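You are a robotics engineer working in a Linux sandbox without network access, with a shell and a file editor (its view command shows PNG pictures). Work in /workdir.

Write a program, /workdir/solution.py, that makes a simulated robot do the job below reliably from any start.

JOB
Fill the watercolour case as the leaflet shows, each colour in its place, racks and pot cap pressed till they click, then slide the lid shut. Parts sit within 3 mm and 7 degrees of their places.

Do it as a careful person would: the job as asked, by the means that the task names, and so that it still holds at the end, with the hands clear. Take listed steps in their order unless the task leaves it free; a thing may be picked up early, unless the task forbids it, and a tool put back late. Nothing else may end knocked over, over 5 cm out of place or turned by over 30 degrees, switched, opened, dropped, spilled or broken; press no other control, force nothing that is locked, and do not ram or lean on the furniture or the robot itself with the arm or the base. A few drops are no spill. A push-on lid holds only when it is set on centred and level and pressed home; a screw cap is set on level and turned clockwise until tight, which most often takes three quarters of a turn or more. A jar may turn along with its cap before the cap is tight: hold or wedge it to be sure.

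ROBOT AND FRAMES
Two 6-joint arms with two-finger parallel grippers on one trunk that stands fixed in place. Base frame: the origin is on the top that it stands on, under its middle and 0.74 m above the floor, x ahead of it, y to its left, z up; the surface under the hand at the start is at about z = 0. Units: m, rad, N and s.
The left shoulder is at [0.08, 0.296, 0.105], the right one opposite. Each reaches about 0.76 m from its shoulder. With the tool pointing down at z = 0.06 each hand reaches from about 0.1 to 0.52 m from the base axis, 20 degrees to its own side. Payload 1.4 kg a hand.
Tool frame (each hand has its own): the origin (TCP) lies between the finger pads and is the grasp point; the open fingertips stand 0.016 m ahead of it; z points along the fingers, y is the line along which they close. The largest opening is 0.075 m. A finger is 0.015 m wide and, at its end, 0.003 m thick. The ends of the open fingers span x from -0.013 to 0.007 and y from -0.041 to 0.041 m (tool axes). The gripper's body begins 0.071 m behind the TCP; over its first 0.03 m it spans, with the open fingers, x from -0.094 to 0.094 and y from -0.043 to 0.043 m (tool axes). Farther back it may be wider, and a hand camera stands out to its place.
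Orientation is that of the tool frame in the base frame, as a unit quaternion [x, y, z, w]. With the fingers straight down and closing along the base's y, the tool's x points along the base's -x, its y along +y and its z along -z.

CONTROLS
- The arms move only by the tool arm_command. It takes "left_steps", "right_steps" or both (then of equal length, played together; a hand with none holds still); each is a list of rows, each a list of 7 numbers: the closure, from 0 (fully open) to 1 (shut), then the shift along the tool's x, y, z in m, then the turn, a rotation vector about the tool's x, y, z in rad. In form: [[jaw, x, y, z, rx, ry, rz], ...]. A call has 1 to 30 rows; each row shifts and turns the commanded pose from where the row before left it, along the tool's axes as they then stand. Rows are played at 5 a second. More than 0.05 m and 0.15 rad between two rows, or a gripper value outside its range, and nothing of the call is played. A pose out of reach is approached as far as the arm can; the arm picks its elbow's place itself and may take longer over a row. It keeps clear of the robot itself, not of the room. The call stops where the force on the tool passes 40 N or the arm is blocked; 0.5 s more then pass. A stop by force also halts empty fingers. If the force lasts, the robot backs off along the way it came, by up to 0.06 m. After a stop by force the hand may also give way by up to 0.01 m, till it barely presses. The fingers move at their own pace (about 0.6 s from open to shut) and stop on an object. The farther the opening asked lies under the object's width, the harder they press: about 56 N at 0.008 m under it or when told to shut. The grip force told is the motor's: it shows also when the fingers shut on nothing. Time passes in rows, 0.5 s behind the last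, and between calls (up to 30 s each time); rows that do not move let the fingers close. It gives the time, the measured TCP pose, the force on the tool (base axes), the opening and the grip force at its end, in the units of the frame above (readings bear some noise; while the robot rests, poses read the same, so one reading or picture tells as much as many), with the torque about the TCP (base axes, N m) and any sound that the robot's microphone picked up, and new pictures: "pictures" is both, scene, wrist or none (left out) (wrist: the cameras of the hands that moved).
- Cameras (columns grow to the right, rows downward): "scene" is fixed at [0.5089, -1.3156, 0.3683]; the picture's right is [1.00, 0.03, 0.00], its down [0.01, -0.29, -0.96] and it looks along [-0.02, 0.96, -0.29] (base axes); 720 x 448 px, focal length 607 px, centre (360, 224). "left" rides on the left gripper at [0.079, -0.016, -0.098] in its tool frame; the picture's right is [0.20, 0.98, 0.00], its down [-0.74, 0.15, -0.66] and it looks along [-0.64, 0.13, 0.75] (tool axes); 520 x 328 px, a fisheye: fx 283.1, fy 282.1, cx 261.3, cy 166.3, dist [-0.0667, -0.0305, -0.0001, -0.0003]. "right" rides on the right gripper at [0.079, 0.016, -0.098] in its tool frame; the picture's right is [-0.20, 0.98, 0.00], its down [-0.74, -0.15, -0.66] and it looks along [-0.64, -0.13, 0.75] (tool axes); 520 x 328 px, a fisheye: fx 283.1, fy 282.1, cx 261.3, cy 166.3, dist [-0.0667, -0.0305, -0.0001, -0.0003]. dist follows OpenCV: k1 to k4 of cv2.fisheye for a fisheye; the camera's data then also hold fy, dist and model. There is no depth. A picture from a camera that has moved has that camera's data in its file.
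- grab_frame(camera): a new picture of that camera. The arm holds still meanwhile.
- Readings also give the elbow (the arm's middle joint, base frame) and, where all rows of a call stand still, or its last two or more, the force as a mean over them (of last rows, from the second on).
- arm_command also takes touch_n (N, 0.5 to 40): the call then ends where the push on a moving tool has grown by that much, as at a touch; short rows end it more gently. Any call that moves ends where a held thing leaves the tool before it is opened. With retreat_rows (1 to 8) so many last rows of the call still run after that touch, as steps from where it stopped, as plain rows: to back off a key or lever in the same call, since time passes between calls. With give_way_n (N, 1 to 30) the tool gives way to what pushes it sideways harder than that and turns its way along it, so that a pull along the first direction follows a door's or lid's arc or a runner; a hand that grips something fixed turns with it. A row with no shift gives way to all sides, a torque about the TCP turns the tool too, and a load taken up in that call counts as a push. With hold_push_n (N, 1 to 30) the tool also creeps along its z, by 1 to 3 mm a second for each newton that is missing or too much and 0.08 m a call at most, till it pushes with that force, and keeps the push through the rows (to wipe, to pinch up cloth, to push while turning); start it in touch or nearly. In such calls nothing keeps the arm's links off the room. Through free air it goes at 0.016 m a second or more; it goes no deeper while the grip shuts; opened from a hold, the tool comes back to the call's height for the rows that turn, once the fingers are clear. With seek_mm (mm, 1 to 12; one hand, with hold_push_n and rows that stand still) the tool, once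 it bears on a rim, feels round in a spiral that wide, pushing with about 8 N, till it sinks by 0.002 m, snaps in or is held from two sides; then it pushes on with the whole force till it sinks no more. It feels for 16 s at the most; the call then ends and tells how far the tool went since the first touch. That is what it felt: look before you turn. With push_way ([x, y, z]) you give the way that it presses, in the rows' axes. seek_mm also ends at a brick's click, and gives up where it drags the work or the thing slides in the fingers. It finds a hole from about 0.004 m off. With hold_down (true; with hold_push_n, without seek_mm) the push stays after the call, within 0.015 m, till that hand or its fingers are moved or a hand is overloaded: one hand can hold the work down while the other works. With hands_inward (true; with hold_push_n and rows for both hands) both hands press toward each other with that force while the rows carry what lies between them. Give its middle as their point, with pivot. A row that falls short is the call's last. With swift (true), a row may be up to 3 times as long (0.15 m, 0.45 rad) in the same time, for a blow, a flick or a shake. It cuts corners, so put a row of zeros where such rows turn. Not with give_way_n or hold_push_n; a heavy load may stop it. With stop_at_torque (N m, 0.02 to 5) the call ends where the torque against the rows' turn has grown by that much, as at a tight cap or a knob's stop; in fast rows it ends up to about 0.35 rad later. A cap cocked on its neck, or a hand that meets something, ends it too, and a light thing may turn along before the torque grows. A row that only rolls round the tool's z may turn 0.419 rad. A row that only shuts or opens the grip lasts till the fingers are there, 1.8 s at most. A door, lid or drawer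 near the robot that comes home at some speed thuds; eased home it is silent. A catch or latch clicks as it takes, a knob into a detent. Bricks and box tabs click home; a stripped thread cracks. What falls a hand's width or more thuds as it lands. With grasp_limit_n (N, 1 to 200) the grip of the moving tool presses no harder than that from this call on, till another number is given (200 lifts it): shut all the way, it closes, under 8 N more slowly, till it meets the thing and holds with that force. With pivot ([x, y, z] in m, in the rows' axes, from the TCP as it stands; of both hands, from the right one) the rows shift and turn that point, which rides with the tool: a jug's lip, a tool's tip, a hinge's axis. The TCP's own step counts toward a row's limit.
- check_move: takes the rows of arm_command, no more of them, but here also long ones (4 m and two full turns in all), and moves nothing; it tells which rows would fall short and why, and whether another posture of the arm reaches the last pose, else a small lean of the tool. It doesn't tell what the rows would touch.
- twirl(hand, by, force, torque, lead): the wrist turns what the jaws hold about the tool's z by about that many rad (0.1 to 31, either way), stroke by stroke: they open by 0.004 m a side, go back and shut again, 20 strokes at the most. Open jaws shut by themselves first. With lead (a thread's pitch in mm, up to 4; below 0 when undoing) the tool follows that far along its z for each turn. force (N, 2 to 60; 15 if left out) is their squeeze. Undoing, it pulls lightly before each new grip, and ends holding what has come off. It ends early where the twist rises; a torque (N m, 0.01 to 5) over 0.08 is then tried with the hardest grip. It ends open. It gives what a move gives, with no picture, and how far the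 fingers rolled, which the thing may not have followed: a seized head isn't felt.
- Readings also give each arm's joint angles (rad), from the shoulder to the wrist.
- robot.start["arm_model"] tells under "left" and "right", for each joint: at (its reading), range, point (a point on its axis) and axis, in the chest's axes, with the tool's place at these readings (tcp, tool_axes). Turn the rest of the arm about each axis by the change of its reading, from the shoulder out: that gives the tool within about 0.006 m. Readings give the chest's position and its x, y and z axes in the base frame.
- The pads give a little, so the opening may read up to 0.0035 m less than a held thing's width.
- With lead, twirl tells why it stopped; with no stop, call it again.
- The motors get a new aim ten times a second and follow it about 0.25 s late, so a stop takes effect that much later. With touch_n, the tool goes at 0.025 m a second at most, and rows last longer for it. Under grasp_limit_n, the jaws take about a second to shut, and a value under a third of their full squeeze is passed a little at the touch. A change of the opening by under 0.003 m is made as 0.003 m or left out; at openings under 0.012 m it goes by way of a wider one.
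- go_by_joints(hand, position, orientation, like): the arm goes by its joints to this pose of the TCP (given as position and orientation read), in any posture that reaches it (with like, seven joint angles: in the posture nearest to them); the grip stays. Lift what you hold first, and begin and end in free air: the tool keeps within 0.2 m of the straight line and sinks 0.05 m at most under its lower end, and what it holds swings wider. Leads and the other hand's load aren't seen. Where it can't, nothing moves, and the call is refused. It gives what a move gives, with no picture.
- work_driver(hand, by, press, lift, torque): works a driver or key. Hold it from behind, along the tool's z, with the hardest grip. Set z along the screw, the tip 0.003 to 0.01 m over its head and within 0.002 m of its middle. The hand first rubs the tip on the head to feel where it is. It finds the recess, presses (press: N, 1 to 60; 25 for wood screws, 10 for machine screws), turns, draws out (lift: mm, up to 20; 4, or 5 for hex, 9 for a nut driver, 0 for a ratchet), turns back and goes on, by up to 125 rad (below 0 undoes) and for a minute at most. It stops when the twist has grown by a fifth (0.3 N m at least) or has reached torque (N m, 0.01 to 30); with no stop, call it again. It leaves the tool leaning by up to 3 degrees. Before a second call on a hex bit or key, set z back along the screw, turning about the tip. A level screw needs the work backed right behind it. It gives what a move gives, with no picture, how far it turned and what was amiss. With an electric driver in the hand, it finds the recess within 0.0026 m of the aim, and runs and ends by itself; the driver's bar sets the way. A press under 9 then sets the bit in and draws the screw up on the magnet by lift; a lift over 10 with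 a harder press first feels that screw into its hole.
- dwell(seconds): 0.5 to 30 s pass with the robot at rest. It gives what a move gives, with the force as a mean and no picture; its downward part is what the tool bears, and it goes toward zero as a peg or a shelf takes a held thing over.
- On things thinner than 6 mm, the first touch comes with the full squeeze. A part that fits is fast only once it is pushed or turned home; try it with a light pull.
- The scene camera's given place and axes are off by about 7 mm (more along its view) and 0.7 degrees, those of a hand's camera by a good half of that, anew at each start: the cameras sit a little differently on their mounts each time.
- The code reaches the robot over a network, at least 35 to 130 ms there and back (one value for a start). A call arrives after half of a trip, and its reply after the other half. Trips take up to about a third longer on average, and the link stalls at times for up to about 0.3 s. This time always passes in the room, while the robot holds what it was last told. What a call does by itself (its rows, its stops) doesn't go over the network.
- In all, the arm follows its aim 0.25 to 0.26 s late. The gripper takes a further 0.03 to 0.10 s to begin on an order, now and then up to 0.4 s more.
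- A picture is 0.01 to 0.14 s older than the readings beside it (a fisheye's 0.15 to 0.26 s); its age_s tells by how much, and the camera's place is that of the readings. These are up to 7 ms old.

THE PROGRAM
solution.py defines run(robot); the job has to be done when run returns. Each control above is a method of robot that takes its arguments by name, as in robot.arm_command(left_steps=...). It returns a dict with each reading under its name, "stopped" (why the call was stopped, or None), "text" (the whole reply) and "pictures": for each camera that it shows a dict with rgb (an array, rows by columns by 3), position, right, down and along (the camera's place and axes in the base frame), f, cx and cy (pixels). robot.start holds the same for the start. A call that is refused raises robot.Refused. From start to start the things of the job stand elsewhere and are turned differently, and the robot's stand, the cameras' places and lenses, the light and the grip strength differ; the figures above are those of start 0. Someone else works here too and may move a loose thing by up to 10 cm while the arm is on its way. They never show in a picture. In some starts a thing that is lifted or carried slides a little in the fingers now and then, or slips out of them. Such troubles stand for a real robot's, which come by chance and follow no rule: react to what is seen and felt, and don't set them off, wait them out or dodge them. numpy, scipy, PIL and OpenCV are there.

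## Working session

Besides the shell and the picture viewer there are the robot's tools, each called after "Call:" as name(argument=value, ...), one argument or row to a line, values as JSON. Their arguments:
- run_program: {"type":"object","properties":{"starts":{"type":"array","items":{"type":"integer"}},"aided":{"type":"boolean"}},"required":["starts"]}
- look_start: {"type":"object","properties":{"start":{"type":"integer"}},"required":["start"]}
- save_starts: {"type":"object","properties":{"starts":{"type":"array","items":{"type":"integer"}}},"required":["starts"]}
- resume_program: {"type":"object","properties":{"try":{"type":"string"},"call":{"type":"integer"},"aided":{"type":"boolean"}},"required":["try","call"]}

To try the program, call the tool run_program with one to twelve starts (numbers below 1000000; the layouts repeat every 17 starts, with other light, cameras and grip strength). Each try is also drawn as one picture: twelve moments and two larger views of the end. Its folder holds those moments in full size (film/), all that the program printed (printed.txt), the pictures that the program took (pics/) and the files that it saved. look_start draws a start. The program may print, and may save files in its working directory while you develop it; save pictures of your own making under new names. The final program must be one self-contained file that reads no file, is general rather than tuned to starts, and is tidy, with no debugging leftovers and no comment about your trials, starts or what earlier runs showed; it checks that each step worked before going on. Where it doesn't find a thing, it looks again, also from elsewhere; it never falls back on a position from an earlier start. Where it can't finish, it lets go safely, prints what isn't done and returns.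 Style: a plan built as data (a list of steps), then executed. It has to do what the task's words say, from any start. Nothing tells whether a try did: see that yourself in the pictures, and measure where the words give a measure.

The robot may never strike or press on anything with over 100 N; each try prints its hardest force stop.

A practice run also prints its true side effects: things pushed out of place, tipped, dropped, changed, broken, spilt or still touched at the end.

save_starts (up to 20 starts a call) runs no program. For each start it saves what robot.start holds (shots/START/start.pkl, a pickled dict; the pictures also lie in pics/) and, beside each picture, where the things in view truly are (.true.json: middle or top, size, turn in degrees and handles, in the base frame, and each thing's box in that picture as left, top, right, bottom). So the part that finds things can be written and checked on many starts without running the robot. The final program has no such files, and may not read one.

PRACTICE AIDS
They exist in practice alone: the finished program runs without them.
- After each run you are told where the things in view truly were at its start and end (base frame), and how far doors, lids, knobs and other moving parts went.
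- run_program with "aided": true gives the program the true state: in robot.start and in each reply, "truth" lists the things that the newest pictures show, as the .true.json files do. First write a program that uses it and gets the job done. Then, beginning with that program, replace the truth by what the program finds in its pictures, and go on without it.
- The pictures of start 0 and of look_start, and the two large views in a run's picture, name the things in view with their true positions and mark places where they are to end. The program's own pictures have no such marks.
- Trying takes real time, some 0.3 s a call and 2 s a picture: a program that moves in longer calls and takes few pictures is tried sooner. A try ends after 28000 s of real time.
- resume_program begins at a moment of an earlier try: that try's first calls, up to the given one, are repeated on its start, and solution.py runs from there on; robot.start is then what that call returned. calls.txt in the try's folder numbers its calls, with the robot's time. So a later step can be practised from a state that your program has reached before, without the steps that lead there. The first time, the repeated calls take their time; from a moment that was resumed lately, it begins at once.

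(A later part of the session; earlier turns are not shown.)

```bash
cd /workdir && cat src/a_geometry.py src/b_vision.py
```

```text
"""Fill the watercolour case as its leaflet shows and slide the lid shut.

The hand cameras do the measuring: wire models of the case and its parts are fitted to the edges
in their pictures, which also calibrates the soft arms. The job is the list PLAN at the end.
Poses are 4 x 4 matrices in the base frame; a part's origin is the middle of its underside.
"""
from copy import copy
from dataclasses import dataclass
from functools import cache

import cv2
import numpy as np
from scipy.linalg import block_diag
from scipy.spatial.transform import Rotation

MM = 0.001
DEG = np.pi / 180
UP = np.array([0.0, 0.0, 1.0])


class Trouble(Exception):
    """A step did not work out."""


# ---------------------------------------------------------------- poses (most take stacks of them)

def pose(at=(0, 0, 0), turn=None):
    at = np.asarray(at, float)
    T = np.tile(np.eye(4), at.shape[:-1] + (1, 1))
    T[..., :3, 3] = at
    if turn is not None:
        T[..., :3, :3] = turn
    return T


def shift(x=0.0, y=0.0, z=0.0):
    return pose(np.stack(np.broadcast_arrays(x, y, z), -1))


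def spin(axis, angle):
    T = np.tile(np.eye(4), np.shape(angle) + (1, 1))
    a, b = (axis + 1) % 3, (axis + 2) % 3
    T[..., a, a] = T[..., b, b] = np.cos(angle)
    T[..., b, a] = np.sin(angle)
    T[..., a, b] = -np.sin(angle)
    return T


def rot_x(angle):
    return spin(0, angle)


def rot_y(angle):
    return spin(1, angle)


def rot_z(angle):
    return spin(2, angle)


def rot(vector):
    return pose(turn=cv2.Rodrigues(np.array(vector, float))[0])


def flat(x, y, yaw, z=0.0):
    return shift(x, y, z) @ rot_z(yaw)


def inv(T):
    turn = np.swapaxes(T[..., :3, :3], -1, -2)
    return pose(-(turn @ T[..., :3, 3:])[..., 0], turn)


def apply(T, points):
    moved = np.asarray(points) @ np.swapaxes(T[..., :3, :3], -1, -2)
    return moved + (T[..., :3, 3] if np.ndim(points) == 1 else T[..., None, :3, 3])


def rotvec(T):
    return Rotation.from_matrix(T[..., :3, :3]).as_rotvec()


def nudge(T, step):
    """T shifted by step[:3] and turned about its own origin by step[3:], in base axes."""
    return pose(T[:3, 3] + step[:3], rot(step[3:])[:3, :3] @ T[:3, :3])


def between(A, B):
    """The nudge that takes A to B."""
    return np.concatenate([B[..., :3, 3] - A[..., :3, 3], rotvec(B @ inv(A))], -1)


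def yaw_of(T):
    return np.arctan2(T[..., 1, 0], T[..., 0, 0])


def tilt_of(T):
    return np.arccos(np.clip(T[..., 2, 2], -1, 1))


def level(T, z=0.0):
    return flat(*T[:2, 3], yaw_of(T), z)


def levelled(T):
    """T turned the short way so that one of its axes stands upright."""
    axis = np.abs(T[2, :3]).argmax()
    way = np.cross(T[:3, axis] * np.sign(T[2, axis]), UP)
    return nudge(T, np.r_[0, 0, 0, unit(way) * np.arcsin(norm(way))])


def wrap(angle, period=2 * np.pi):
    return (angle + period / 2) % period - period / 2


def norm(v):
    return np.sqrt((np.asarray(v) ** 2).sum(-1))


def unit(v):
    return v / (norm(v)[..., None] + 1e-12)


def ramp(value, low, high):
    return np.clip((value - low) / (high - low), 0, 1)


def combinations(*choices):
    """Every combination of the choices, as one flat array for each."""
    return [grid.ravel() for grid in np.meshgrid(*choices, indexing="ij")]


def box_distance(points, low, high):
    """Signed distance of points from an axis-aligned box."""
    d = np.maximum(np.asarray(low) - points, points - np.asarray(high))
    return norm(np.maximum(d, 0)) + np.minimum(d.max(-1), 0)


def ball_gap(balls, others):
    """The least gap between two sets of balls (x, y, z, radius)."""
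    apart = norm(balls[..., :, None, :3] - others[..., None, :, :3])
    return (apart - balls[..., :, None, 3] - others[..., None, :, 3]).min((-1, -2))


def placed(T, balls):
    centres = apply(T, balls[:, :3])
    return np.concatenate([centres, np.broadcast_to(balls[:, 3:], centres.shape[:-1] + (1,))], -1)


DOWN = rot_y(np.pi)


# ---------------------------------------------------------------- arm kinematics
# Joints: base yaw, shoulder, elbow, wrist pitch, wrist yaw, roll; the same signs for both arms.

SHOULDER, UPPER_ARM, FOREARM, WRIST = 0.02, 0.264, (0.245, 0.06), 0.074
TOOL = np.array([0.044, 0.0, 0.1662])
JOINT_LOW = np.array([-2.58, -1.53, 0.25, -1.535, -1.53, -2.055])
JOINT_HIGH = np.array([2.58, 2.05, 3.05, 1.535, 1.53, 2.055])
JOINT_AXES = (2, 1, 1, 1, 0, 2)


def links(root, q):
    """The frames that the six joints turn, and the tool's."""
    q = np.moveaxis(q, -1, 0)
    base = pose(root) @ rot_z(q[0])
    shoulder = base @ shift(SHOULDER) @ rot_y(q[1])
    elbow = shoulder @ shift(z=UPPER_ARM) @ rot_y(q[2] - np.pi / 2)
    pitch = elbow @ shift(FOREARM[0], 0, FOREARM[1]) @ rot_y(q[3] - np.pi / 2)
    centre = pitch @ shift(z=-WRIST) @ rot_x(q[4])
    roll = centre @ rot_z(q[5])
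    return base, shoulder, elbow, pitch, centre, roll, roll @ DOWN @ pose(TOOL)


def forward(root, q):
    return links(root, q)[-1]


def inverse(root, T):
    """Joint angles for a tool pose; not a number where it is too far away."""
    centre = apply(T, -TOOL) - root
    yaw = np.arctan2(centre[..., 1], centre[..., 0])
    M = rot_z(-yaw) @ T @ DOWN
    pitch = np.arctan2(M[..., 0, 2], M[..., 2, 2])
    r = norm(centre[..., :2]) - SHOULDER + WRIST * np.sin(pitch)
    z = centre[..., 2] + WRIST * np.cos(pitch)
    fore = np.hypot(*FOREARM)
    cosine = (r * r + z * z - UPPER_ARM ** 2 - fore ** 2) / (2 * UPPER_ARM * fore)
    bend = np.where(np.abs(cosine) <= 1, np.arccos(np.clip(cosine, -1, 1)), np.nan)
    shoulder = np.arctan2(r, z) - np.arctan2(fore * np.sin(bend), UPPER_ARM + fore * cosine)
    elbow = bend + np.arctan2(FOREARM[1], FOREARM[0])
    return np.stack([yaw, shoulder, elbow, pitch - shoulder - elbow + np.pi,
                     -np.arcsin(np.clip(M[..., 1, 2], -1, 1)), np.arctan2(M[..., 1, 0], M[..., 1, 1])], -1)


def twists(frames, axes, point):
    """As columns, the nudges of a point that turns about an axis of each frame give."""
    return np.array([[*np.cross(F[:3, axis], point - F[:3, 3]), *F[:3, axis]] for F, axis in zip(frames, axes)]).T


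def jacobian(root, q, point):
    return twists(links(root, q), JOINT_AXES, point)


# The robot as balls (x, y, z, radius). The hand's are in the tool frame, a finger's y from its pad.
FINGER_BALLS = MM * np.array([
    [4.5, 1.3, 14, 2], [-3, 1.3, 14, 2], [4.5, 2, 6, 2.5], [-8, 2, 6, 2.5], [4, 2.5, -2, 3],
    [-11, 2.5, -2, 3], [3, 3.5, -11, 4], [-14, 3.5, -11, 4], [2, 5.5, -21, 6], [-18, 5.5, -21, 6],
    [0, 8, -32, 8], [-22, 8, -32, 8], [-3, 11, -45, 11], [-27, 11, -45, 11],
    [-3, 12, -60, 12], [-45, 11, -50, 11], [-65, 12, -61, 12], [-83, 12, -66, 11]])
BODY_BALLS = MM * np.array(
    [[x, y, -80, 12] for x in (0, -28, -56, -83) for y in (-33, 0, 33)]
    + [[-44, 0, z, 36] for z in (-112, -140, -170)] + [[x, 0, -108, 10] for x in (5, 30, 55)])
CAMERA_BALL = MM * np.array([87, 0, -107, 21])
HAND_OUTLINE = MM * np.array([[0, 0, -20, 55], [-45, 0, -80, 65], [-44, 0, -150, 42], [20, 0, -95, 50], [85, 0, -107, 40]])
UPPER_BALLS = np.array([[0, 0, z, 0.04 if z else 0.048] for z in np.linspace(0, UPPER_ARM, 7)])
FORE_BALLS = np.array([[x, 0, FOREARM[1], 0.038] for x in np.linspace(0.03, FOREARM[0], 6)])
MOTOR_BALLS = np.array([[0.035, 0, -WRIST, 0.038], [0.072, 0, -WRIST, 0.04]])
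PILLAR_BALLS = np.array([[0, 0, -0.09, 0.038], [0, 0, -0.06, 0.038]])
MAST_BALLS = np.array([[0, 0, 0.01, 0.056], [0, 0, 0.04, 0.057], [0, 0, 0.08, 0.041]]
                      + [[0.004 - 0.31 * s, 0, 0.07 + 0.95 * s, 0.027] for s in np.arange(0.03, 0.75, 0.035)])
FOOT = MM * np.array([39, 103, 59])     # the box round an arm's foot that the controller keeps the hand out of


def hand_balls(side, gap):
    camera = CAMERA_BALL + (0, -0.018 * side, 0, 0)
    return np.vstack([(FINGER_BALLS + (0, gap / 2, 0, 0)) * (1, s, 1, 1) for s in (1, -1)]
                     + [BODY_BALLS, camera])


def arm_balls(root, q):
    """Balls round the pillar and upper arm, balls round the forearm and wrist, and the tool pose."""
    base, shoulder, elbow, pitch, _, _, tool = links(root, q)
    upper = np.concatenate([placed(base, PILLAR_BALLS), placed(shoulder, UPPER_BALLS)], -2)
    return upper, np.concatenate([placed(elbow, FORE_BALLS), placed(pitch, MOTOR_BALLS)], -2), tool

# ---------------------------------------------------------------- pictures

class View:
    """A picture, its lens, the camera's pose T and the pixels that show nothing of use."""

    def __init__(self, picture):
        self.rgb = np.asarray(picture["rgb"])
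        self.focal = np.array([picture["f"], picture.get("fy", picture["f"])])
        self.centre = np.array([picture["cx"], picture["cy"]])
        self.dist = picture.get("dist")
        axes = np.array([picture["right"], picture["down"], picture["along"]]).T
        self.T = pose(picture["position"], Rotation.from_matrix(axes).as_matrix())
        rows, columns = np.indices(self.rgb.shape[:2])
        self.off_lens = np.zeros(self.rgb.shape[:2], bool)
        if self.dist is not None:
            self.off_lens = np.hypot(columns - self.centre[0], rows - self.centre[1]) > 0.88 * self.focal[0]
        self.blocked = self.off_lens.copy()
        self.gain = np.ones(3, np.float32)
        self._tone = None

    @property
    def eye(self):
        return self.T[:3, 3]

    @property
    def tone(self):
        """The white-balanced picture on a square-root scale, on which grain is about even."""
        if self._tone is None:
            smooth = cv2.GaussianBlur(self.rgb.astype(np.float32), (0, 0), 0.6)
            self._tone = np.sqrt(smooth * self.gain + 4)
        return self._tone

    def balance(self, gain):
        self.gain, self._tone = np.float32(gain), None

    def project(self, points):
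        local = (points - self.T[:3, 3]) @ self.T[:3, :3]
        if self.dist is None:
            return local[..., :2] / np.maximum(local[..., 2:], 1e-3) * self.focal + self.centre
        radius = np.hypot(local[..., 0], local[..., 1]) + 1e-12
        angle = np.arctan2(radius, local[..., 2])
        bent = np.minimum(angle, 1.2) ** 2
        bent = angle * np.polyval([*self.dist[::-1], 1], bent)
        return local[..., :2] * (bent / radius)[..., None] * self.focal + self.centre

    def sees(self, pixels, blocked=None):
        blocked = self.blocked if blocked is None else blocked
        u, v = np.round(pixels[..., 0]).astype(int), np.round(pixels[..., 1]).astype(int)
        height, width = blocked.shape
        inside = (u > 1) & (u < width - 2) & (v > 1) & (v < height - 2)
        return inside & ~blocked[np.clip(v, 0, height - 1), np.clip(u, 0, width - 1)]

    def cover(self, hulls, margin=2):
        """The pixels covered by convex bodies, each given by its corners."""
        mask = np.zeros(self.blocked.shape, np.uint8)
        for corners in hulls:
            points = (corners[:, None] + np.linspace(0, 1, 5)[:, None, None, None]
                      * (corners[None] - corners[:, None])).reshape(-1, 3)
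            points = points[unit(points - self.eye) @ self.T[:3, 2] > 0.2]
            if len(points) > 2:
                cv2.fillConvexPoly(mask, cv2.convexHull(np.int32(self.project(points) + 0.5)), 1)
        return cv2.dilate(mask, np.ones((2 * margin + 1,) * 2, np.uint8)) > 0

    def without(self, hulls):
        """The same view with these convex bodies in the way."""
        view = copy(self)
        view._tone, view.blocked = self.tone, self.blocked | self.cover(hulls, 1)
        return view

    def cover_balls(self, balls):
        mask = np.zeros(self.blocked.shape, np.uint8)
        rays = balls[:, :3] - self.eye
        for ball, ray, pixel in zip(balls, rays, self.project(balls[:, :3])):
            if unit(ray) @ self.T[:3, 2] > 0.3:
                radius = int(1.25 * self.focal[0] * ball[3] / norm(ray)) + 3
                cv2.circle(mask, (int(pixel[0]), int(pixel[1])), radius, 1, -1)
        return mask > 0


def sample(image, pixels, how=cv2.INTER_LINEAR):
    grid = np.float32(pixels if pixels.ndim == 3 else pixels[None])
    values = cv2.remap(image, grid[..., 0], grid[..., 1], how, borderMode=cv2.BORDER_REPLICATE)
    return values if pixels.ndim == 3 else values[0]


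def warmth(tone):
    """Log of red over blue: above zero on wood, below it on the boards."""
    return 2 * np.log(tone[..., 0] / tone[..., 2])


def likeness(tone, colour):
    """From 0 to 1, how much pixels look like a colour, lit or in shadow."""
    ratio = 2 * np.log(tone / colour)
    light = ratio.mean(-1, keepdims=True)
    spread = 0.12 + 0.35 * np.std(2 * np.log(colour))
    return np.exp(-((ratio - light) ** 2).mean(-1) / (2 * spread ** 2) - light[..., 0] ** 2 / (2 * 0.55 ** 2))


# ---------------------------------------------------------------- wire models
# A wire is an array of rows (point, tangent, look). Seen from outside, the face that an edge
# bounds lies to the left of its tangent, and the look tells how that face shows against the rest.

ANY, BRIGHT, DARK, LINE, PAINTED, WARM, COOL = range(7)


def edge(a, b, look=ANY, step=4.0):
    """Samples along a straight edge given in mm."""
    a, b = np.array(a, float), np.array(b, float)
    count = max(2, int(round(norm(b - a) / step)))
    along = (np.arange(count)[:, None] + 0.5) / count
    return np.c_[MM * (a + along * (b - a)), np.tile(unit(b - a), (count, 1)), np.full(count, look)]


def loop(corners, look, step=4.0):
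    return np.vstack([edge(a, b, look, step) for a, b in zip(corners, np.roll(corners, -1, 0))])


def rectangle(half_x, half_y, z, x=0.0, y=0.0):
    return np.array([[x + i * half_x, y + j * half_y, z] for i, j in ((1, -1), (1, 1), (-1, 1), (-1, -1))])


def ring(radius, z, look, x=0.0, y=0.0, count=32):
    c, s = np.cos(np.arange(count) * 2 * np.pi / count), np.sin(np.arange(count) * 2 * np.pi / count)
    return np.c_[MM * (x + radius * c), MM * (y + radius * s), np.full(count, MM * z), -s, c, 0 * c, np.full(count, look)]


def facing(wire, eye):
    """Which samples of a level, anticlockwise outline lie on sides that the eye sees."""
    return (np.cross(wire[:, 3:6], UP) * (eye - wire[:, :3])).sum(1) > 0


def silhouette(half_x, half_y, low, high, eye, look, step):
    """The level edges that outline an upright box: low on the near sides, high on the far ones."""
    wire = loop(rectangle(half_x, half_y, high), look, step)
    wire[facing(wire, eye), 2] = MM * low
    return wire


def behind(points, eye, boxes):
    """Which points are hidden from the eye by any of the boxes (low, high; mm)."""
    way = eye - points
    way[np.abs(way) < 1e-9] = 1e-9
    hidden = np.zeros(len(points), bool)
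    for low, high in boxes:
        a, b = (MM * (np.array(low) + 0.2) - points) / way, (MM * (np.array(high) - 0.2) - points) / way
        hidden |= np.minimum(np.maximum(a, b).min(1), 1) > np.maximum(np.minimum(a, b).max(1), 0)
    return hidden


def box_corners(low, high):
    return np.array([[x, y, z] for x in (low[0], high[0]) for y in (low[1], high[1]) for z in (low[2], high[2])])


# The case in mm: x runs to its open end, y to the row of warm colours.
CASE_LENGTH, CASE_WIDTH, CASE_HEIGHT = 128, 75, 51
INNER_LENGTH, INNER_WIDTH, SILL, FLOOR, DECK, DECK_EDGE = 120, 65, 41.6, 13, 18.4, 44
GROOVE = (42.7, 47.2)
POT_SEAT, WELL_SEATS = (83, 27.8), ((64, -30.1), (102, -30.1))
RACK_SEATS = ((-41.7, 26), (-41.7, -26))
CASE_WALLS = [((-CASE_LENGTH, INNER_WIDTH, 0), (CASE_LENGTH, CASE_WIDTH, CASE_HEIGHT)),
              ((-CASE_LENGTH, -CASE_WIDTH, 0), (CASE_LENGTH, -INNER_WIDTH, CASE_HEIGHT)),
              ((-CASE_LENGTH, -CASE_WIDTH, 0), (-INNER_LENGTH, CASE_WIDTH, CASE_HEIGHT)),
              ((INNER_LENGTH, -CASE_WIDTH, 0), (CASE_LENGTH, CASE_WIDTH, SILL)),
              ((-CASE_LENGTH, -CASE_WIDTH, 0), (CASE_LENGTH, CASE_WIDTH, FLOOR)),
              ((DECK_EDGE, -CASE_WIDTH, 0), (CASE_LENGTH, CASE_WIDTH, DECK))]
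BOARD_SIZE, BOARD_HEIGHT = (156.4, 132), 6
LEAFLET_WIDTH, LEAFLET_TOP = 211.5, (146, 266)


def case_outline(eye, up=UP):
    wire = silhouette(CASE_LENGTH, CASE_WIDTH, 0, CASE_HEIGHT, eye, WARM, 5)
    sill = (wire[:, 0] > MM * (CASE_LENGTH - 0.1)) & (np.abs(wire[:, 1]) < MM * INNER_WIDTH) & (wire[:, 2] > 0)
    wire[sill, 2] = MM * SILL
    return wire[~behind(wire[:, :3], eye, CASE_WALLS)]


def case_edges():
    a, b, top, x, y = CASE_LENGTH, CASE_WIDTH, CASE_HEIGHT, INNER_LENGTH, INNER_WIDTH
    lines = [((a, b, top), (-a, b, top)), ((-a, b, top), (-a, -b, top)), ((-a, -b, top), (a, -b, top)),
             ((a, -y, SILL), (a, y, SILL)), ((x, -y, SILL), (x, y, SILL))]
    floor = [((DECK_EDGE, y, FLOOR), (-x, y, FLOOR)), ((-x, y, FLOOR), (-x, -y, FLOOR)),
             ((-x, -y, FLOOR), (DECK_EDGE, -y, FLOOR)), ((DECK_EDGE, -y, DECK), (x, -y, DECK)),
             ((x, -y, DECK), (x, y, DECK)), ((x, y, DECK), (DECK_EDGE, y, DECK))]
    return np.vstack([edge(*line) for line in lines] + [edge(*line, BRIGHT) for line in floor]
                     + [loop(rectangle(a, b, 0), DARK, 6)])


CASE_EDGES = case_edges()
CASE_MOUTH = loop(rectangle(INNER_LENGTH, INNER_WIDTH, CASE_HEIGHT)[::-1], ANY)
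CASE_MOUTH = CASE_MOUTH[CASE_MOUTH[:, 0] < MM * (INNER_LENGTH - 0.1)]


def case_wire(eye, up=UP):
    seats = [ring(19.5, DECK, DARK, *POT_SEAT)] + [ring(16.5, DECK, DARK, *seat) for seat in WELL_SEATS]
    mouth = CASE_MOUTH.copy()
    inside = facing(mouth, eye)     # there the groove's lower edge shows better than the rim
    mouth[inside, 2], mouth[inside, 6] = MM * GROOVE[0], DARK
    wire = np.vstack([CASE_EDGES, mouth] + seats)
    return wire[~behind(wire[:, :3], eye, CASE_WALLS)]


def board_outline(eye, up=UP):
    return silhouette(*BOARD_SIZE, 0, BOARD_HEIGHT, eye, COOL, 6)


def board_wire(eye, up=UP):
    wire = silhouette(*BOARD_SIZE, 0, BOARD_HEIGHT, eye, DARK, 5)
    wire[wire[:, 2] > 0, 6] = ANY
    return wire


def leaflet_corners():
    (back, top), half = LEAFLET_TOP, LEAFLET_WIDTH
    return np.array([[0, half, 0], [0, -half, 0], [back, -half, top], [back, half, top]], float)


def leaflet_wire(eye, up=UP):
    return loop(leaflet_corners(), BRIGHT, 8)


PAN_BODY, PAINT = (10, 15, 10.5), (9.5, 14.5, 12.7)


def pan_wire(eye, up=UP):
    """The paint's outline and the edges of the white body, whichever way up the pan lies."""
    wires = []
    if eye[2] > MM * PAINT[2] + 0.15 * norm(eye):
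        wires.append(silhouette(*PAINT[:2], PAN_BODY[2], PAINT[2], eye, PAINTED, 2.2))
    half = np.array(PAN_BODY) / (1, 1, 2)
    middle = half * UP
    shown = {(axis, sign): sign * (eye[axis] / MM - middle[axis]) > half[axis] + 0.06 * norm(eye) / MM
             for axis in range(3) for sign in (1, -1)}
    for (axis, sign), visible in shown.items():
        if not visible or (axis, sign) == (2, 1):
            continue
        normal, u = sign * np.eye(3)[axis], np.eye(3)[(axis + 1) % 3]
        for out in (u, np.cross(normal, u), -u, -np.cross(normal, u)):
            other = (int(np.argmax(np.abs(out))), int(round(out.sum())))
            along, spot = np.cross(normal, out) * half, middle + (normal + out) * half
            if normal @ up > 0.7:
                wires.append(edge(spot - along, spot + along, BRIGHT, 2.2))
                if other == (2, 1) and not wires[0][0, 6] == PAINTED:
                    spot = (normal + UP) * PAINT
                    wires.append(edge(spot - 0.9 * along, spot + 0.9 * along, ANY, 2.2))
            elif not shown[other] and other != (2, 1):
                wires.append(edge(spot - along, spot + along, ANY, 3))
    return np.vstack(wires)


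RACK, CELL, CELL_PITCH, CELL_FLOOR = (61.5, 18.5, 10), (10.6, 15.6), 24, 2


def rack_top():
    cells = [loop(rectangle(*CELL, RACK[2], CELL_PITCH * i)[::-1], BRIGHT, 3.5) for i in range(-2, 3)]
    return np.vstack([loop(rectangle(*RACK), BRIGHT, 3)] + cells)


RACK_TOP = rack_top()


def rack_wire(eye, up=UP):
    return RACK_TOP


WELL, POT, CAP = (16.2, 17), (18.8, 24), (20.7, 10)
WELL_MOUTH = 13.6


def cylinder_wire(radius, height, eye, top, bottom=ANY):
    """The outline of a cylinder; top and bottom are the looks of its ends when they face the eye."""
    wires = []
    for z, look, sign in ((height, top, 1), (0, bottom, -1)):
        end = ring(radius, z, look, count=44) * (1, 1, 1, sign, sign, 1, 1)
        if sign * (eye[2] - MM * z) < 0.1 * norm(eye):
            end = ring(radius, z, ANY)
            end = end[facing(end, eye)]
        wires.append(end)
    if norm(eye[:2]) > 2.5 * MM * radius:
        for sign in (1, -1):
            angle = np.arctan2(eye[1], eye[0]) + sign * np.arccos(MM * radius / norm(eye[:2]))
            x, y = radius * np.cos(angle), radius * np.sin(angle)
            wires.append(edge((x, y, 0), (x, y, height), ANY, 3.5))
    return np.vstack(wires)


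def well_wire(eye, up=UP):
    mouth = ring(WELL_MOUTH, WELL[1], BRIGHT) * (1, 1, 1, -1, -1, -1, 1)
    return np.vstack([cylinder_wire(*WELL, eye, BRIGHT, BRIGHT)] + [mouth] * bool(eye[2] > 0.3 * norm(eye)))


def pot_wire(eye, up=UP):
    return cylinder_wire(*POT, eye, ANY)


def cap_wire(eye, up=UP):
    return cylinder_wire(*CAP, eye, PAINTED, PAINTED)


BRUSH_RADIUS, BRUSH_BUTT, BRUSH_NECK, BRUSH_FERRULE, BRUSH_TIP = 4.0, -78, 41, 64.5, 79


def brush_wire(eye, up=UP):
    """The outline of the handle, ferrule and hair; the origin lies on the axis, x runs to the tip."""
    side = BRUSH_RADIUS * unit(np.cross(eye, (1, 0, 0)))
    top = BRUSH_RADIUS * unit(eye * (0, 1, 1))
    butt, neck, end, tip = np.outer([BRUSH_BUTT + BRUSH_RADIUS, BRUSH_NECK, BRUSH_FERRULE, BRUSH_TIP - 3], (1, 0, 0))
    away = BRUSH_RADIUS * unit(np.cross(eye - MM * butt, side))
    return np.vstack([edge(butt - side, neck - side, PAINTED), edge(neck + side, butt + side, PAINTED),
                      edge(neck + top - 0.5 * side, neck + top + 0.5 * side, PAINTED, 0.7),
                      edge(butt + away + 0.25 * side, butt + away - 0.25 * side, PAINTED, 0.6),
                      edge(neck - side, end - side), edge(end + side, neck + side),
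                      edge(end - side, tip - 0.2 * side, ANY, 2.5), edge(tip + 0.2 * side, end + side, ANY, 2.5)])


LID, LID_BAND, HANDLE = (123.5, 68.5, 3.6), (119.3, 61.2), (21.4, 7, 21)


def lid_wire(eye, up=UP):
    """The clear lid shows by its handle and a white band, which from afar is a mere line."""
    band = [loop(rectangle(*LID_BAND, LID[2]), LINE)]
    if norm(eye) < 0.22:
        band = [loop(rectangle(*np.add(LID_BAND, 1.65 * side), LID[2])[::side], BRIGHT) for side in (1, -1)]
    return np.vstack(band + [loop(rectangle(*HANDLE), ANY, 2)])


# A finger's outline in mm from its pad: down the outer front edge, over the tip, up the back of the pad.
FINGER_EDGES = np.array([[[7, 21.6, -45], [7, 7.45, -11.1]], [[7, 7.45, -11.1], [7, 2.8, 15]],
                         [[7, 2.5, 16], [7, 0, 16]], [[-13.7, 0, 5], [-39, 0, -33]]])


def finger_wire(gap, eye):
    wires, gap = [], gap if gap > 0.0005 else -0.002
    for sign in (1, -1):
        pad_shown = gap > 0.02 and sign * eye[1] < gap / 2 - 0.012
        for ends, step in zip(FINGER_EDGES[:3 + pad_shown], (2.1, 2.1, 0.5, 2.7)):
            wires.append(edge(*((ends + (0, gap / MM / 2, 0)) * (1, sign, 1))[::sign], DARK, step))
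    return np.vstack(wires)


def finger_hulls(gap):
    tip = [[7, 0, 16], [7, 2.7, 16], [-6.5, 0, 16], [-6.5, 2.7, 16]]
    knee = [[7, 0, -11], [7, 7.5, -11], [-24.5, 0, -11], [-24.5, 7.5, -11]]
    root = [[7, 0, -70], [7, 25, -70], [7, 23.5, -49], [-61, 0, -65], [-61, 20, -65]]
    hulls = [(np.array(piece) + (0, gap / MM / 2, 0)) * (1, sign, 1)
             for piece in (tip + knee, knee + root) for sign in (1, -1)]
    return [MM * hull for hull in hulls + [box_corners((-90, -62, -85), (7, 62, -61))]]


# ---------------------------------------------------------------- fitting a wire to a picture

@dataclass
class Fit:
    T: np.ndarray
    score: float        # share of the visible samples that lie on an edge
    count: int          # visible samples
    info: np.ndarray    # what the picture alone tells about a nudge of T


def edge_strength(view, pixels, normals, looks, reach, blocked, paint):
    """Edges of the right look across each sample: their offsets in pixels and strengths, 0 to 1."""
    coarse = max(1.0, reach / 8)
    steps = np.arange(-reach - 2.5 * coarse, reach + 2.6 * coarse, 0.5 * coarse)
    line = pixels[:, None] + steps[:, None] * normals[:, None]
    along = normals[:, None, ::-1] * (1.3, -1.3)
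    profile = sum(sample(view.tone, line + k * along, cv2.INTER_CUBIC) for k in (-1, 0, 1)) / 3
    profile = np.maximum(profile, 1)
    change = profile[:, 5:-3] - profile[:, 3:-5]
    grey = profile.mean(2)
    inner, outer = profile[:, 8:], profile[:, :-8]
    size, rise = norm(change) / np.sqrt(3), change.mean(2)
    strength, trust = size.copy(), np.ones_like(size)
    for look in np.unique(looks):
        rows = looks == look
        if look in (BRIGHT, DARK):
            strength[rows] = rise[rows] * (1 if look == BRIGHT else -1)
        elif look == LINE:
            ridge = grey[rows, 4:-4] - 0.5 * (grey[rows, 8:] + grey[rows, :-8])
            sides = grey[rows, 4:-4] - np.maximum(grey[rows, 8:], grey[rows, :-8])
            strength[rows], trust[rows] = ridge, ramp(sides / np.maximum(ridge, 0.01), -0.3, 0.3)
        elif look == PAINTED and paint is not None:
            like = likeness(inner[rows], paint)
            trust[rows] = like * ramp(like - likeness(outer[rows], paint), -0.2, 0.15)
        elif look in (WARM, COOL):
            mask = ramp((1 if look == WARM else -1) * warmth(profile[rows]), 0.1, 0.35)
            strength[rows] = 2 * (mask[:, 5:-3] - mask[:, 3:-5])
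    free = view.sees(line, blocked)
    free = free[:, 2:-6] & free[:, 6:-2]
    before, here, after = strength[:, :-2], strength[:, 1:-1], strength[:, 2:]
    peak = (here > before) & (here >= after) & (here > 0.06) & free[:, 1:-1]
    offsets = steps[5:-5] + 0.25 * coarse * (before - after) / np.minimum(before - 2 * here + after, -1e-9)
    here = np.maximum(here, 0)
    return np.where(peak, offsets, 0), peak * trust[:, 1:-1] * here ** 2 / (here ** 2 + 0.2 ** 2)


def fit(view, wire_of, T, spread, reaches=(8, 5, 3, 2), paint=None, blocked=None, hidden=None, start=None):
    """The pose near T at which a wire lies on the picture's edges.

    spread holds the doubt in T as six deviations or as a covariance, both for a nudge.
    """
    blocked = view.blocked if blocked is None else blocked
    prior = np.diag(1 / np.square(spread)) if np.ndim(spread) == 1 else np.linalg.inv(spread)
    now = T if start is None else start
    for reach in np.repeat(reaches, 2):
        wire = wire_of(apply(inv(now), view.eye), now[2, :3])
        points = apply(now, wire[:, :3])
        pixels = view.project(points)
        shown = view.sees(pixels, blocked)
        if hidden is not None:
            shown &= ~hidden(points, view.eye)
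        if shown.sum() < 6:
            return Fit(now, 0.0, 0, np.zeros((6, 6)))
        wire, points, pixels = wire[shown], points[shown], pixels[shown]
        slopes = np.stack([view.project(points + 1e-5 * e) - pixels for e in np.eye(3)], 2) / 1e-5
        tangents = unit(np.einsum("nij,nj->ni", slopes, wire[:, 3:6] @ now[:3, :3].T))
        normals = tangents[:, ::-1] * (1, -1)
        across = np.einsum("ni,nij->nj", normals, slopes)
        J = np.c_[across, np.cross(points - now[:3, 3], across)]
        offsets, strengths = edge_strength(view, pixels, normals, wire[:, 6], reach + 1, blocked, paint)
        step, rows, moved = np.zeros(6), np.arange(len(J)), between(T, now)
        for _ in range(5):
            misses = offsets - (J @ step)[:, None]
            weights = strengths * np.exp(-0.5 * (misses / (reach / 2.5)) ** 2)
            best = weights.argmax(1)
            weight = weights[rows, best] / (0.3 + 0.1 * reach) ** 2
            info = J.T @ (J * weight[:, None])
            step = np.linalg.solve(info + prior, J.T @ (weight * offsets[rows, best]) - prior @ moved)
        now = nudge(now, step)
    return Fit(now, float(weights[rows, best].mean()), len(J), info)
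```

```bash
cd /workdir && cat src/c_scene.py src/d_arm.py src/e_calibration.py
```

```text
# ---------------------------------------------------------------- large things by their colour
# The bench frame lies about mid-way along the leaflet's foot, with x pointing to the wall behind it.

BOARD_PLACES = [shift(-0.185, 0.3), shift(-0.185, -0.3)]


def grey_gain(rgb, usable):
    """Gains that make the commonest greyish colour of a picture, the table's, neutral."""
    pixels = cv2.blur(rgb.astype(np.float32), (3, 3))[usable] + 4
    pixels = pixels[(pixels.min(1) > 45) & (pixels.max(1) < 235)]
    chroma = np.log(pixels[:, ::2] / pixels[:, 1:2])
    middle = np.array([-0.05, -0.03])
    for width in (0.2, 0.12, 0.06, 0.06):
        middle = np.average(chroma, 0, np.exp(-0.5 * (norm(chroma - middle) / width) ** 2) + 1e-9)
    return np.exp([-middle[0], 0, -middle[1]])


def worth(view, points):
    """From 0 to 1, how good a look a view has at points."""
    rays = view.eye - points
    return view.sees(view.project(points)) * ramp(norm(rays), 0.6, 0.25) * ramp(unit(rays)[..., 2], 0.4, 0.95) ** 2


def best_place(score_of, T, xs, ys, degrees):
    """Of the shifts and turns of T, the pose that scores best, and its score."""
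    poses = T @ flat(*combinations(xs, ys, np.multiply(degrees, DEG)))
    scores = np.concatenate([score_of(poses[first:first + 4000]) for first in range(0, len(poses), 4000)])
    return poses[scores.argmax()], scores.max()


def around(reach, step):
    return np.linspace(-reach, reach, 2 * int(np.ceil(reach / step - 1e-6)) + 1)


def sweep(view, wire_of, T, reach, turn, size):
    """Of the level shifts up to reach and the turns up to turn degrees of a thing this size, the one on most edges."""
    wire = wire_of(apply(inv(T), view.eye), T[2, :3])
    wire = wire[::1 + len(wire) // 200]
    ahead, behind_it = (view.project(apply(T, wire[:, :3] + way * wire[:, 3:6])) for way in (1e-4, -1e-4))
    across = 2 * unit(ahead - behind_it)[:, ::-1] * (1, -1)
    sign, base = (wire[:, 6] == BRIGHT) * 1.0 - (wire[:, 6] == DARK), pose(T[:3, 3])

    def contrast(poses):
        pixels = view.project(apply(poses @ inv(base) @ T, wire[:, :3]))
        rise = sample(view.tone, pixels + across) - sample(view.tone, pixels - across)
        rise = np.where(sign, sign * rise.mean(-1), norm(rise) / np.sqrt(3)).clip(0)
        return np.where(view.sees(pixels), rise / (rise + 0.6), 0.2).sum(-1)

    best, _ = best_place(contrast, base, around(reach, 0.0012), around(reach, 0.0012), around(turn, 0.0015 / size / DEG))
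    return best @ inv(base) @ T


def quad_marks(corners):
    """Points inside and just outside a flat four-cornered thing, with weights that tell them apart."""
    a, b, _, d = corners
    marks = np.linspace(0.08, 0.92, 6)
    spots = [(u, v, 1 / 36) for u in marks for v in marks]
    spots += [(*p, -1 / 24) for m in marks for e in (-0.1, 1.1) for p in ((m, e), (e, m))]
    return MM * np.array([a + u * (b - a) + v * (d - a) for u, v, _ in spots]), np.array(spots)[:, 2]


def find_bench(view):
    """The bench's pose from the scene camera, by the white leaflet and the two blue boards before it."""
    grey = view.tone.mean(2)
    paper = cv2.morphologyEx(grey, cv2.MORPH_CLOSE, np.ones((15, 15), np.uint8))
    paper = ramp(paper, *np.percentile(grey, (70, 98))) * ramp(cv2.blur(paper - grey, (21, 21)), -0.6, 0.6)
    blue = ramp(-warmth(view.tone), 0.12, 0.3)
    paper, blue = (cv2.GaussianBlur(np.float32(image) - 0.3, (0, 0), 2.5) for image in (paper, blue))
    patterns = [(paper, np.eye(4), *quad_marks(leaflet_corners()))]
    patterns += [(blue, place, *quad_marks(rectangle(*BOARD_SIZE, BOARD_HEIGHT))) for place in BOARD_PLACES]

    def match(poses):
        total = 0
        for image, place, points, weights in patterns:
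            pixels = view.project(apply(poses @ place, points))
            total = total + (sample(image, pixels) * view.sees(pixels)) @ weights
        return total

    T, _ = best_place(match, shift(0.5), around(0.39, 0.03), around(0.69, 0.03), around(90, 5))
    T, score = best_place(match, T, around(0.03, 0.005), around(0.03, 0.005), around(4, 1))
    return T if score > 0.7 else None


def find_leaflet(views, T):
    """The leaflet's pose, from its white border in close pictures; None if that doesn't show."""
    corners = leaflet_corners()
    wire = loop(corners, BRIGHT, 14)
    inward = 0.004 * np.cross(unit(np.cross(corners[1] - corners[0], corners[3] - corners[0])), wire[:, 3:6])

    def contrast(poses):
        total = 0
        for view in views:
            inner, outer = (view.project(apply(poses, wire[:, :3] + way)) for way in (inward, -inward))
            white, beside = sample(view.tone, inner), sample(view.tone, outer)
            rise = ramp(white.min(-1) - beside.max(-1), 0.3, 1.5) * ramp(np.abs(warmth(beside)), 0.3, 0.2)
            total = total + (rise * view.sees(inner) * view.sees(outer)).sum(-1)
        return total

    T, _ = best_place(contrast, T, around(0.06, 0.004), 0, around(7, 1))
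    T, _ = best_place(contrast, T, 0, around(0.18, 0.003), 0)
    T, score = best_place(contrast, T, around(0.004, 0.002), around(0.004, 0.002), around(1, 0.5))
    return T if score > 40 else None


def blobs(views, mask_of, bench, height, step, trim):
    """Patches that a mask marks at a height over the bench: each one's pose, half length and half width."""
    x, y = np.meshgrid(np.arange(-0.6, 0.1, step), np.arange(-0.6, 0.6, step))
    points = apply(bench, np.dstack([x, y, 0 * x + height]))
    weights = [worth(view, points) ** 2 for view in views]
    marked = sum(weight * mask_of(sample(view.tone, view.project(points))) for view, weight in zip(views, weights))
    marked = np.uint8(marked > 0.4 * sum(weights) + 1e-4)
    for how, size in ((cv2.MORPH_CLOSE, 3), (cv2.MORPH_OPEN, trim)):
        marked = cv2.morphologyEx(marked, how, np.ones((size, size)))
    for blob in cv2.findContours(marked, cv2.RETR_EXTERNAL, cv2.CHAIN_APPROX_SIMPLE)[0]:
        (u, v), sides, degrees = cv2.minAreaRect(blob)
        T = bench @ flat(x[0, 0] + u * step, y[0, 0] + v * step, (degrees + 90 * (sides[0] < sides[1])) * DEG)
        yield T, max(sides) * step / 2, min(sides) * step / 2


def find_case(views, bench):
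    """About where the wooden case stands, maybe end for end; None if it doesn't show."""
    for T, length, width in blobs(views, lambda tone: ramp(warmth(tone), 0.15, 0.35), bench, MM * CASE_HEIGHT / 2, 0.006, 5):
        if abs(length - MM * CASE_LENGTH) < 0.03 > abs(width - MM * CASE_WIDTH):
            return T
    return None


# ---------------------------------------------------------------- one arm

FULL_GAP = 0.075
PAD = np.array([0.00075, 0, 0.0125])    # the point of the pads that takes a part, in the tool frame
PLAY = 0.001 * np.array([3.5, 1, 0.5, 2.5, 3.5, 2])      # a link trails its motor by this much
STIFFNESS = np.array([80, 80, 80, 10, 10, 10])           # of the motors, in N m per rad
OFFSETS, SAG, MOUNT = slice(0, 6), slice(6, 9), slice(9, 15)
ERROR_DOUBT = np.array([0.03] + [0.05] * 5 + [0.03] * 3 + [0.004] * 3 + [0.012] * 3)


def levers(q):
    """How far out the hand hangs from the shoulder, the elbow and the wrist, in the joints' places."""
    slope = q[..., 1] + q[..., 2] - np.pi / 2
    wrist = -0.13 * np.sin(slope + q[..., 3] - np.pi / 2)
    elbow = wrist + FOREARM[0] * np.cos(slope) + FOREARM[1] * np.sin(slope)
    return np.stack([elbow + UPPER_ARM * np.sin(q[..., 1]), elbow, wrist], -1)


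def friction(q):
    """How far a moving motor trails its aim."""
    shoulder, _, wrist = np.abs(levers(q))
    return 0.001 * np.array([7, np.clip(66 * shoulder - 2, 8, 30), 16, 11 + 35 * wrist, 11.3, 14])


class Arm:
    """An arm with what is known of its errors. Joint angles are the links' true ones unless named motor or aim."""

    def __init__(self, robot, name):
        self.robot, self.name, self.side = robot, name, 1 if name == "left" else -1
        points = robot.start["arm_model"][name]["point"]
        self.root = np.round(robot.start["chest position"], 2) * (1, 1, 0) + (*points[0][:2], robot.start["chest position"][2])
        self.errors = np.zeros(len(ERROR_DOUBT))
        self.motor, self.way = None, np.zeros(6)
        self.read(robot.start)
        self.nominal_mount = inv(forward(self.root, self.motor)) @ View(robot.start["pictures"][name]).T
        self.aim, self.synced = self.motor.copy(), False
        self.opening, self.stopped = self.gap, None
        self.held = self.hold = None    # the part in the fingers, and its pose in the tool frame
        self.gain = np.ones(3)          # the camera's white balance
        self.probe = View(robot.start["pictures"][name])    # to try out what a picture would show
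        self.probe.T = self.mount
        self.probe.blocked |= self.probe.cover([np.vstack(finger_hulls(gap)[:4]) for gap in (0, FULL_GAP)] + finger_hulls(0)[4:], 4)
        self.probe.blocked[:12] = self.probe.blocked[-12:] = True

    def read(self, reply):
        j, s = reply[self.name + "_joint angles"], self.side
        motor = np.array([-s * j[0], j[1], j[3], j[4], s * (j[5] - np.pi / 2), s * j[6]])
        position = forward(self.root, motor)[:3, 3]
        J = jacobian(self.root, motor, position)[:3]
        motor += J.T @ np.linalg.solve(J @ J.T + 0.02 * np.eye(3), reply[self.name + "_position"] - position)
        if self.motor is not None:
            self.way = np.clip(self.way + (motor - self.motor) / np.maximum(PLAY, 0.002), -1, 1)
        self.motor, self.reply = motor, reply
        self.gap = reply[self.name + "_finger_gap"]
        self.force = np.array(reply[self.name + "_contact_force"])

    def bend(self, q):
        """True minus motor angles, without the play."""
        bend = np.zeros(np.shape(q)) + self.errors[OFFSETS]
        bend[..., 1:4] += self.errors[SAG] * levers(q)
        return bend

    def joints(self, motor, way):
        return motor + self.bend(motor) - PLAY * way

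    @property
    def q(self):
        return self.joints(self.motor, self.way)

    @property
    def tool(self):
        return forward(self.root, self.q)

    @property
    def mount(self):
        return nudge(self.nominal_mount, self.errors[MOUNT])

    def strain(self, q, point, force):
        """How far the motors must be aimed past their angles for a point of the tool to exert a force."""
        return jacobian(self.root, q, apply(forward(self.root, q), point))[:3].T @ force / STIFFNESS

    def droop(self, q):
        """How far the weight of the arm and of what it holds takes the motors past their aim."""
        load = 0 if self.held is None else self.strain(q, self.hold[:3, 3], self.held.kind.weight * UP)
        return np.r_[0, levers(q) * (0.014, 0.005, 0.02), 0, 0] - load

    def slack(self, q):
        """How far the motors stay from their limits at these angles; -1 where there are none."""
        motor = q - self.bend(q)
        return np.nan_to_num(np.minimum(motor - JOINT_LOW, JOINT_HIGH - motor).min(-1), nan=-1)

    def self_gap(self, q, gap):
        """How clear of the robot itself the hand is for the controller, which goes by the motors' angles."""
        upper, _, tool = arm_balls(self.root, q - self.bend(q))
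        hand = placed(tool, hand_balls(self.side, gap))
        foot = (box_distance(hand[..., :3] - self.root * (1, 1, 0), -FOOT, FOOT) - hand[..., 3]).min(-1)
        return np.min([foot, ball_gap(hand, upper[..., 2:, :]), ball_gap(hand, MAST_BALLS[:10])], 0)

    def balls(self):
        upper, fore, tool = arm_balls(self.root, self.q)
        return np.vstack([upper, fore, placed(tool, hand_balls(self.side, self.gap))])

    def outline(self, q):
        """Fewer and larger balls round the arm at some angles."""
        upper, fore, tool = arm_balls(self.root, q)
        return np.vstack([upper, fore, placed(tool, HAND_OUTLINE)])

    def sync(self):
        """Aim the motors at where they stand, so that their aim is known again."""
        motor = np.clip(self.motor, JOINT_LOW + 0.01, JOINT_HIGH - 0.01)
        T = forward(self.root, motor)
        self.read(self.robot.go_by_joints(hand=self.name, position=T[:3, 3].tolist(),
                                          orientation=Rotation.from_matrix(T[:3, :3]).as_quat().tolist()))
        self.aim, self.synced = motor, True

    def play(self, aims, pace=0.04, still=0, **options):
        """Lead the motors' aim through a list of angles, by at most pace metres a row."""
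        path = [self.aim]
        for aim in np.clip(np.reshape(aims, (-1, 6)), JOINT_LOW, JOINT_HIGH):
            poses = forward(self.root, np.linspace(path[-1], aim, 9))
            steps = between(poses[:-1], poses[1:])
            count = 8 * max(norm(steps[:, :3]).max() / pace, norm(steps[:, 3:]).max() / min(0.135, 5 * pace))
            path += list(np.linspace(path[-1], aim, int(count) + 2)[1:])
        poses = forward(self.root, np.array(path + path[-1:] * still))
        steps = inv(poses[:-1]) @ poses[1:]
        rows = np.c_[np.full(len(steps), np.clip(1 - self.opening / FULL_GAP, 0, 1)), steps[:, :3, 3], rotvec(steps)]
        for first in range(0, len(rows), 30):
            reply = self.robot.arm_command(**{self.name + "_steps": rows[first:first + 30].tolist()}, **options)
            self.read(reply)
            self.aim, self.stopped = path[min(first + 30, len(path) - 1)], reply["stopped"]
            if self.stopped or "out of reach" in reply["text"] or np.abs(self.aim - self.motor).max() > 0.35:
                self.aim, self.synced = self.motor.copy(), False
                raise Trouble(f"the {self.name} arm was stopped: {self.stopped or 'it fell short'}")

    def follow(self, path, pace=0.04, still=1, forces=(0 * UP,), point=PAD, **options):
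        """Lead the links through a list of angles, aiming ahead by the friction, the play and a force to bear on with."""
        aims, last, play = [], self.q, self.way
        lead = np.clip((self.aim + self.droop(last) - self.motor) / friction(last), -0.7, 0.7)
        for q, force in zip(path, np.linspace(forces[0], forces[-1], len(path) + 1)[1:]):
            moves = np.abs(q - last) > 0.002
            lead, play = (np.where(moves, np.sign(q - last), old) for old in (lead, play))
            last = np.where(moves, q, last)
            aims.append(q - self.bend(q - self.bend(q)) + PLAY * play + friction(q) * lead - self.droop(q)
                        + self.strain(q, point, force))
        self.play(aims, pace, still, **options)

    def glide(self, *targets, pace=0.012, **options):
        """Lead the tool along straight lines through poses."""
        poses = [self.tool]
        for T in targets:
            start, step = poses[-1], between(poses[-1], T)
            shares = np.linspace(0, 1, 2 + int(max(norm(step[:3]), 0.15 * norm(step[3:])) / max(0.9 * pace, 0.005)))
            poses += [nudge(start, share * step) for share in shares[1:]]
        path = inverse(self.root, np.array(poses[1:]))
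        if np.isnan(path).any():
            raise Trouble(f"the {self.name} arm can't reach")
        self.follow(path, pace, **options)

    def push(self, force, point=PAD, **options):
        """Aim the motors so that a point of the tool bears on what it touches with a force."""
        strain = self.strain(self.q, point, force)
        self.play([self.motor - self.droop(self.q) + strain + np.clip(strain, -friction(self.q), friction(self.q))], **options)

    def grip(self, opening, **options):
        self.opening = opening
        self.play([], still=2, **options)

    def look(self, bodies):
        """A picture, in which the balls bodies stand in the way."""
        view = View(self.robot.grab_frame(camera=self.name)["pictures"][self.name])
        view.arm, view.motor, view.way, view.gap, view.bodies = self, self.motor, self.way, self.gap, bodies
        self.locate(view)
        self.mask(view)
        return view

    def locate(self, view):
        view.tool = forward(self.root, self.joints(view.motor, view.way))
        view.T = view.tool @ self.mount

    def mask(self, view):
        view.balance(self.gain)
        fingers = view.cover([apply(view.tool, hull) for hull in finger_hulls(view.gap)], 3)
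        view.blocked = view.off_lens | fingers | view.cover_balls(view.bodies)


# ---------------------------------------------------------------- calibration

JOINT_NOISE = 0.001 * np.array([2, 2, 2, 3, 3, 3])
FIT_NOISE = np.diag([0.0003] * 3 + [0.0015] * 3) ** 2


@dataclass(eq=False)
class Landmark:
    """A thing that stands level on the table."""
    T: np.ndarray
    outline: object
    wire: object
    doubt: tuple = (0.04, 0.04, 0.1)


def both_parts(turn):
    """A turn applied to the shift and to the rotation of a nudge."""
    return np.kron(np.eye(2), turn[:3, :3])


class Calibration:
    """Least squares for the arms' errors and the landmarks' places from fits in many pictures."""

    def __init__(self, arms):
        self.arms, self.landmarks, self.guesses, self.sightings = arms, [], [], {}
        self.doubt = np.tile(ERROR_DOUBT, len(arms))
        self.covariance = np.diag(self.doubt ** 2)

    def add(self, landmark):
        self.landmarks.append(landmark)
        self.guesses.append(landmark.T)
        self.doubt = np.r_[self.doubt, landmark.doubt]
        self.covariance = block_diag(self.covariance, np.diag(np.square(landmark.doubt)))
        return landmark

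    def model(self, view, landmark):
        """Where a landmark (None: the tool) should be, how the unknowns nudge it in the picture, and the noise."""
        T = view.tool if landmark is None else landmark.T
        J, noise = np.zeros((6, len(self.doubt))), FIT_NOISE
        own = J[:, len(ERROR_DOUBT) * self.arms.index(view.arm):]
        camera = pose(view.eye, view.tool[:3, :3])
        own[:, MOUNT] = -np.c_[np.vstack([camera[:3, :3], np.zeros((3, 3))]), twists([camera] * 3, range(3), T[:3, 3])]
        if landmark is not None:
            joints = jacobian(view.arm.root, view.motor, T[:3, 3])
            own[:, OFFSETS], own[:, SAG] = -joints, -joints[:, 1:4] * levers(view.motor)
            first = len(ERROR_DOUBT) * len(self.arms) + 3 * self.landmarks.index(landmark)
            J[:, first:first + 3] = np.eye(6)[:, [0, 1, 5]]
            noise = noise + (joints * JOINT_NOISE ** 2) @ joints.T
        return T, J, noise

    def sight(self, view, landmark, coarse=False):
        """Fit a landmark (None: the fingers) in a picture, as far from its place as the doubt allows."""
        T, J, noise = self.model(view, landmark)
        spread = J @ self.covariance @ J.T + noise
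        pixels = view.focal[0] * np.sqrt(np.trace(spread[:3, :3])) / norm(T[:3, 3] - view.eye)
        reaches = [r for r in (40, 24, 14, 8) if r < 3 * pixels] + [5, 3, 2]
        if landmark is None:
            found = fit(view, lambda eye, up: finger_wire(view.gap, eye), T, 4 * spread, reaches, blocked=view.off_lens)
        elif coarse:
            found = fit(view, landmark.outline, T, 4 * spread, reaches[:-1])
        else:
            found = fit(view, landmark.wire, T, 4 * spread, reaches)
        self.sightings.pop((view, landmark), None)
        if found.count >= 25 and found.score > 0.4:
            turn = both_parts(view.T)
            self.sightings[view, landmark] = inv(view.T) @ found.T, turn.T @ found.info @ turn * (0.01 if coarse else 0.1)
        return found

    def solve(self, rounds=4):
        for _ in range(rounds):
            moved = [between(guess, landmark.T)[[0, 1, 5]] for guess, landmark in zip(self.guesses, self.landmarks)]
            H = np.diag(self.doubt ** -2)
            g = -H @ np.concatenate([arm.errors for arm in self.arms] + moved)
            self.misfits = {}
            for (view, landmark), (seen, info) in self.sightings.items():
                view.arm.locate(view)
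                T, J, noise = self.model(view, landmark)
                turn = both_parts(view.T)
                info = turn @ info @ turn.T
                weight, miss = np.linalg.solve(np.eye(6) + info @ noise, info), between(T, view.T @ seen)
                doubt = J @ self.covariance @ J.T
                misfit = self.misfits[view, landmark] = miss @ np.linalg.solve(np.eye(6) + weight @ doubt, weight) @ miss
                weight /= 1 + (misfit / 20) ** 2
                H, g = H + J.T @ weight @ J, g + J.T @ weight @ miss
            self.covariance = np.linalg.inv(H)
            steps = np.split(self.covariance @ g, np.cumsum([len(ERROR_DOUBT)] * len(self.arms) + [3] * len(self.landmarks)))
            for arm, step in zip(self.arms, steps):
                arm.errors = arm.errors + step
            for landmark, step in zip(self.landmarks, steps[len(self.arms):]):
                landmark.T = nudge(landmark.T, np.r_[step[:2], 0, 0, 0, step[2]])
```

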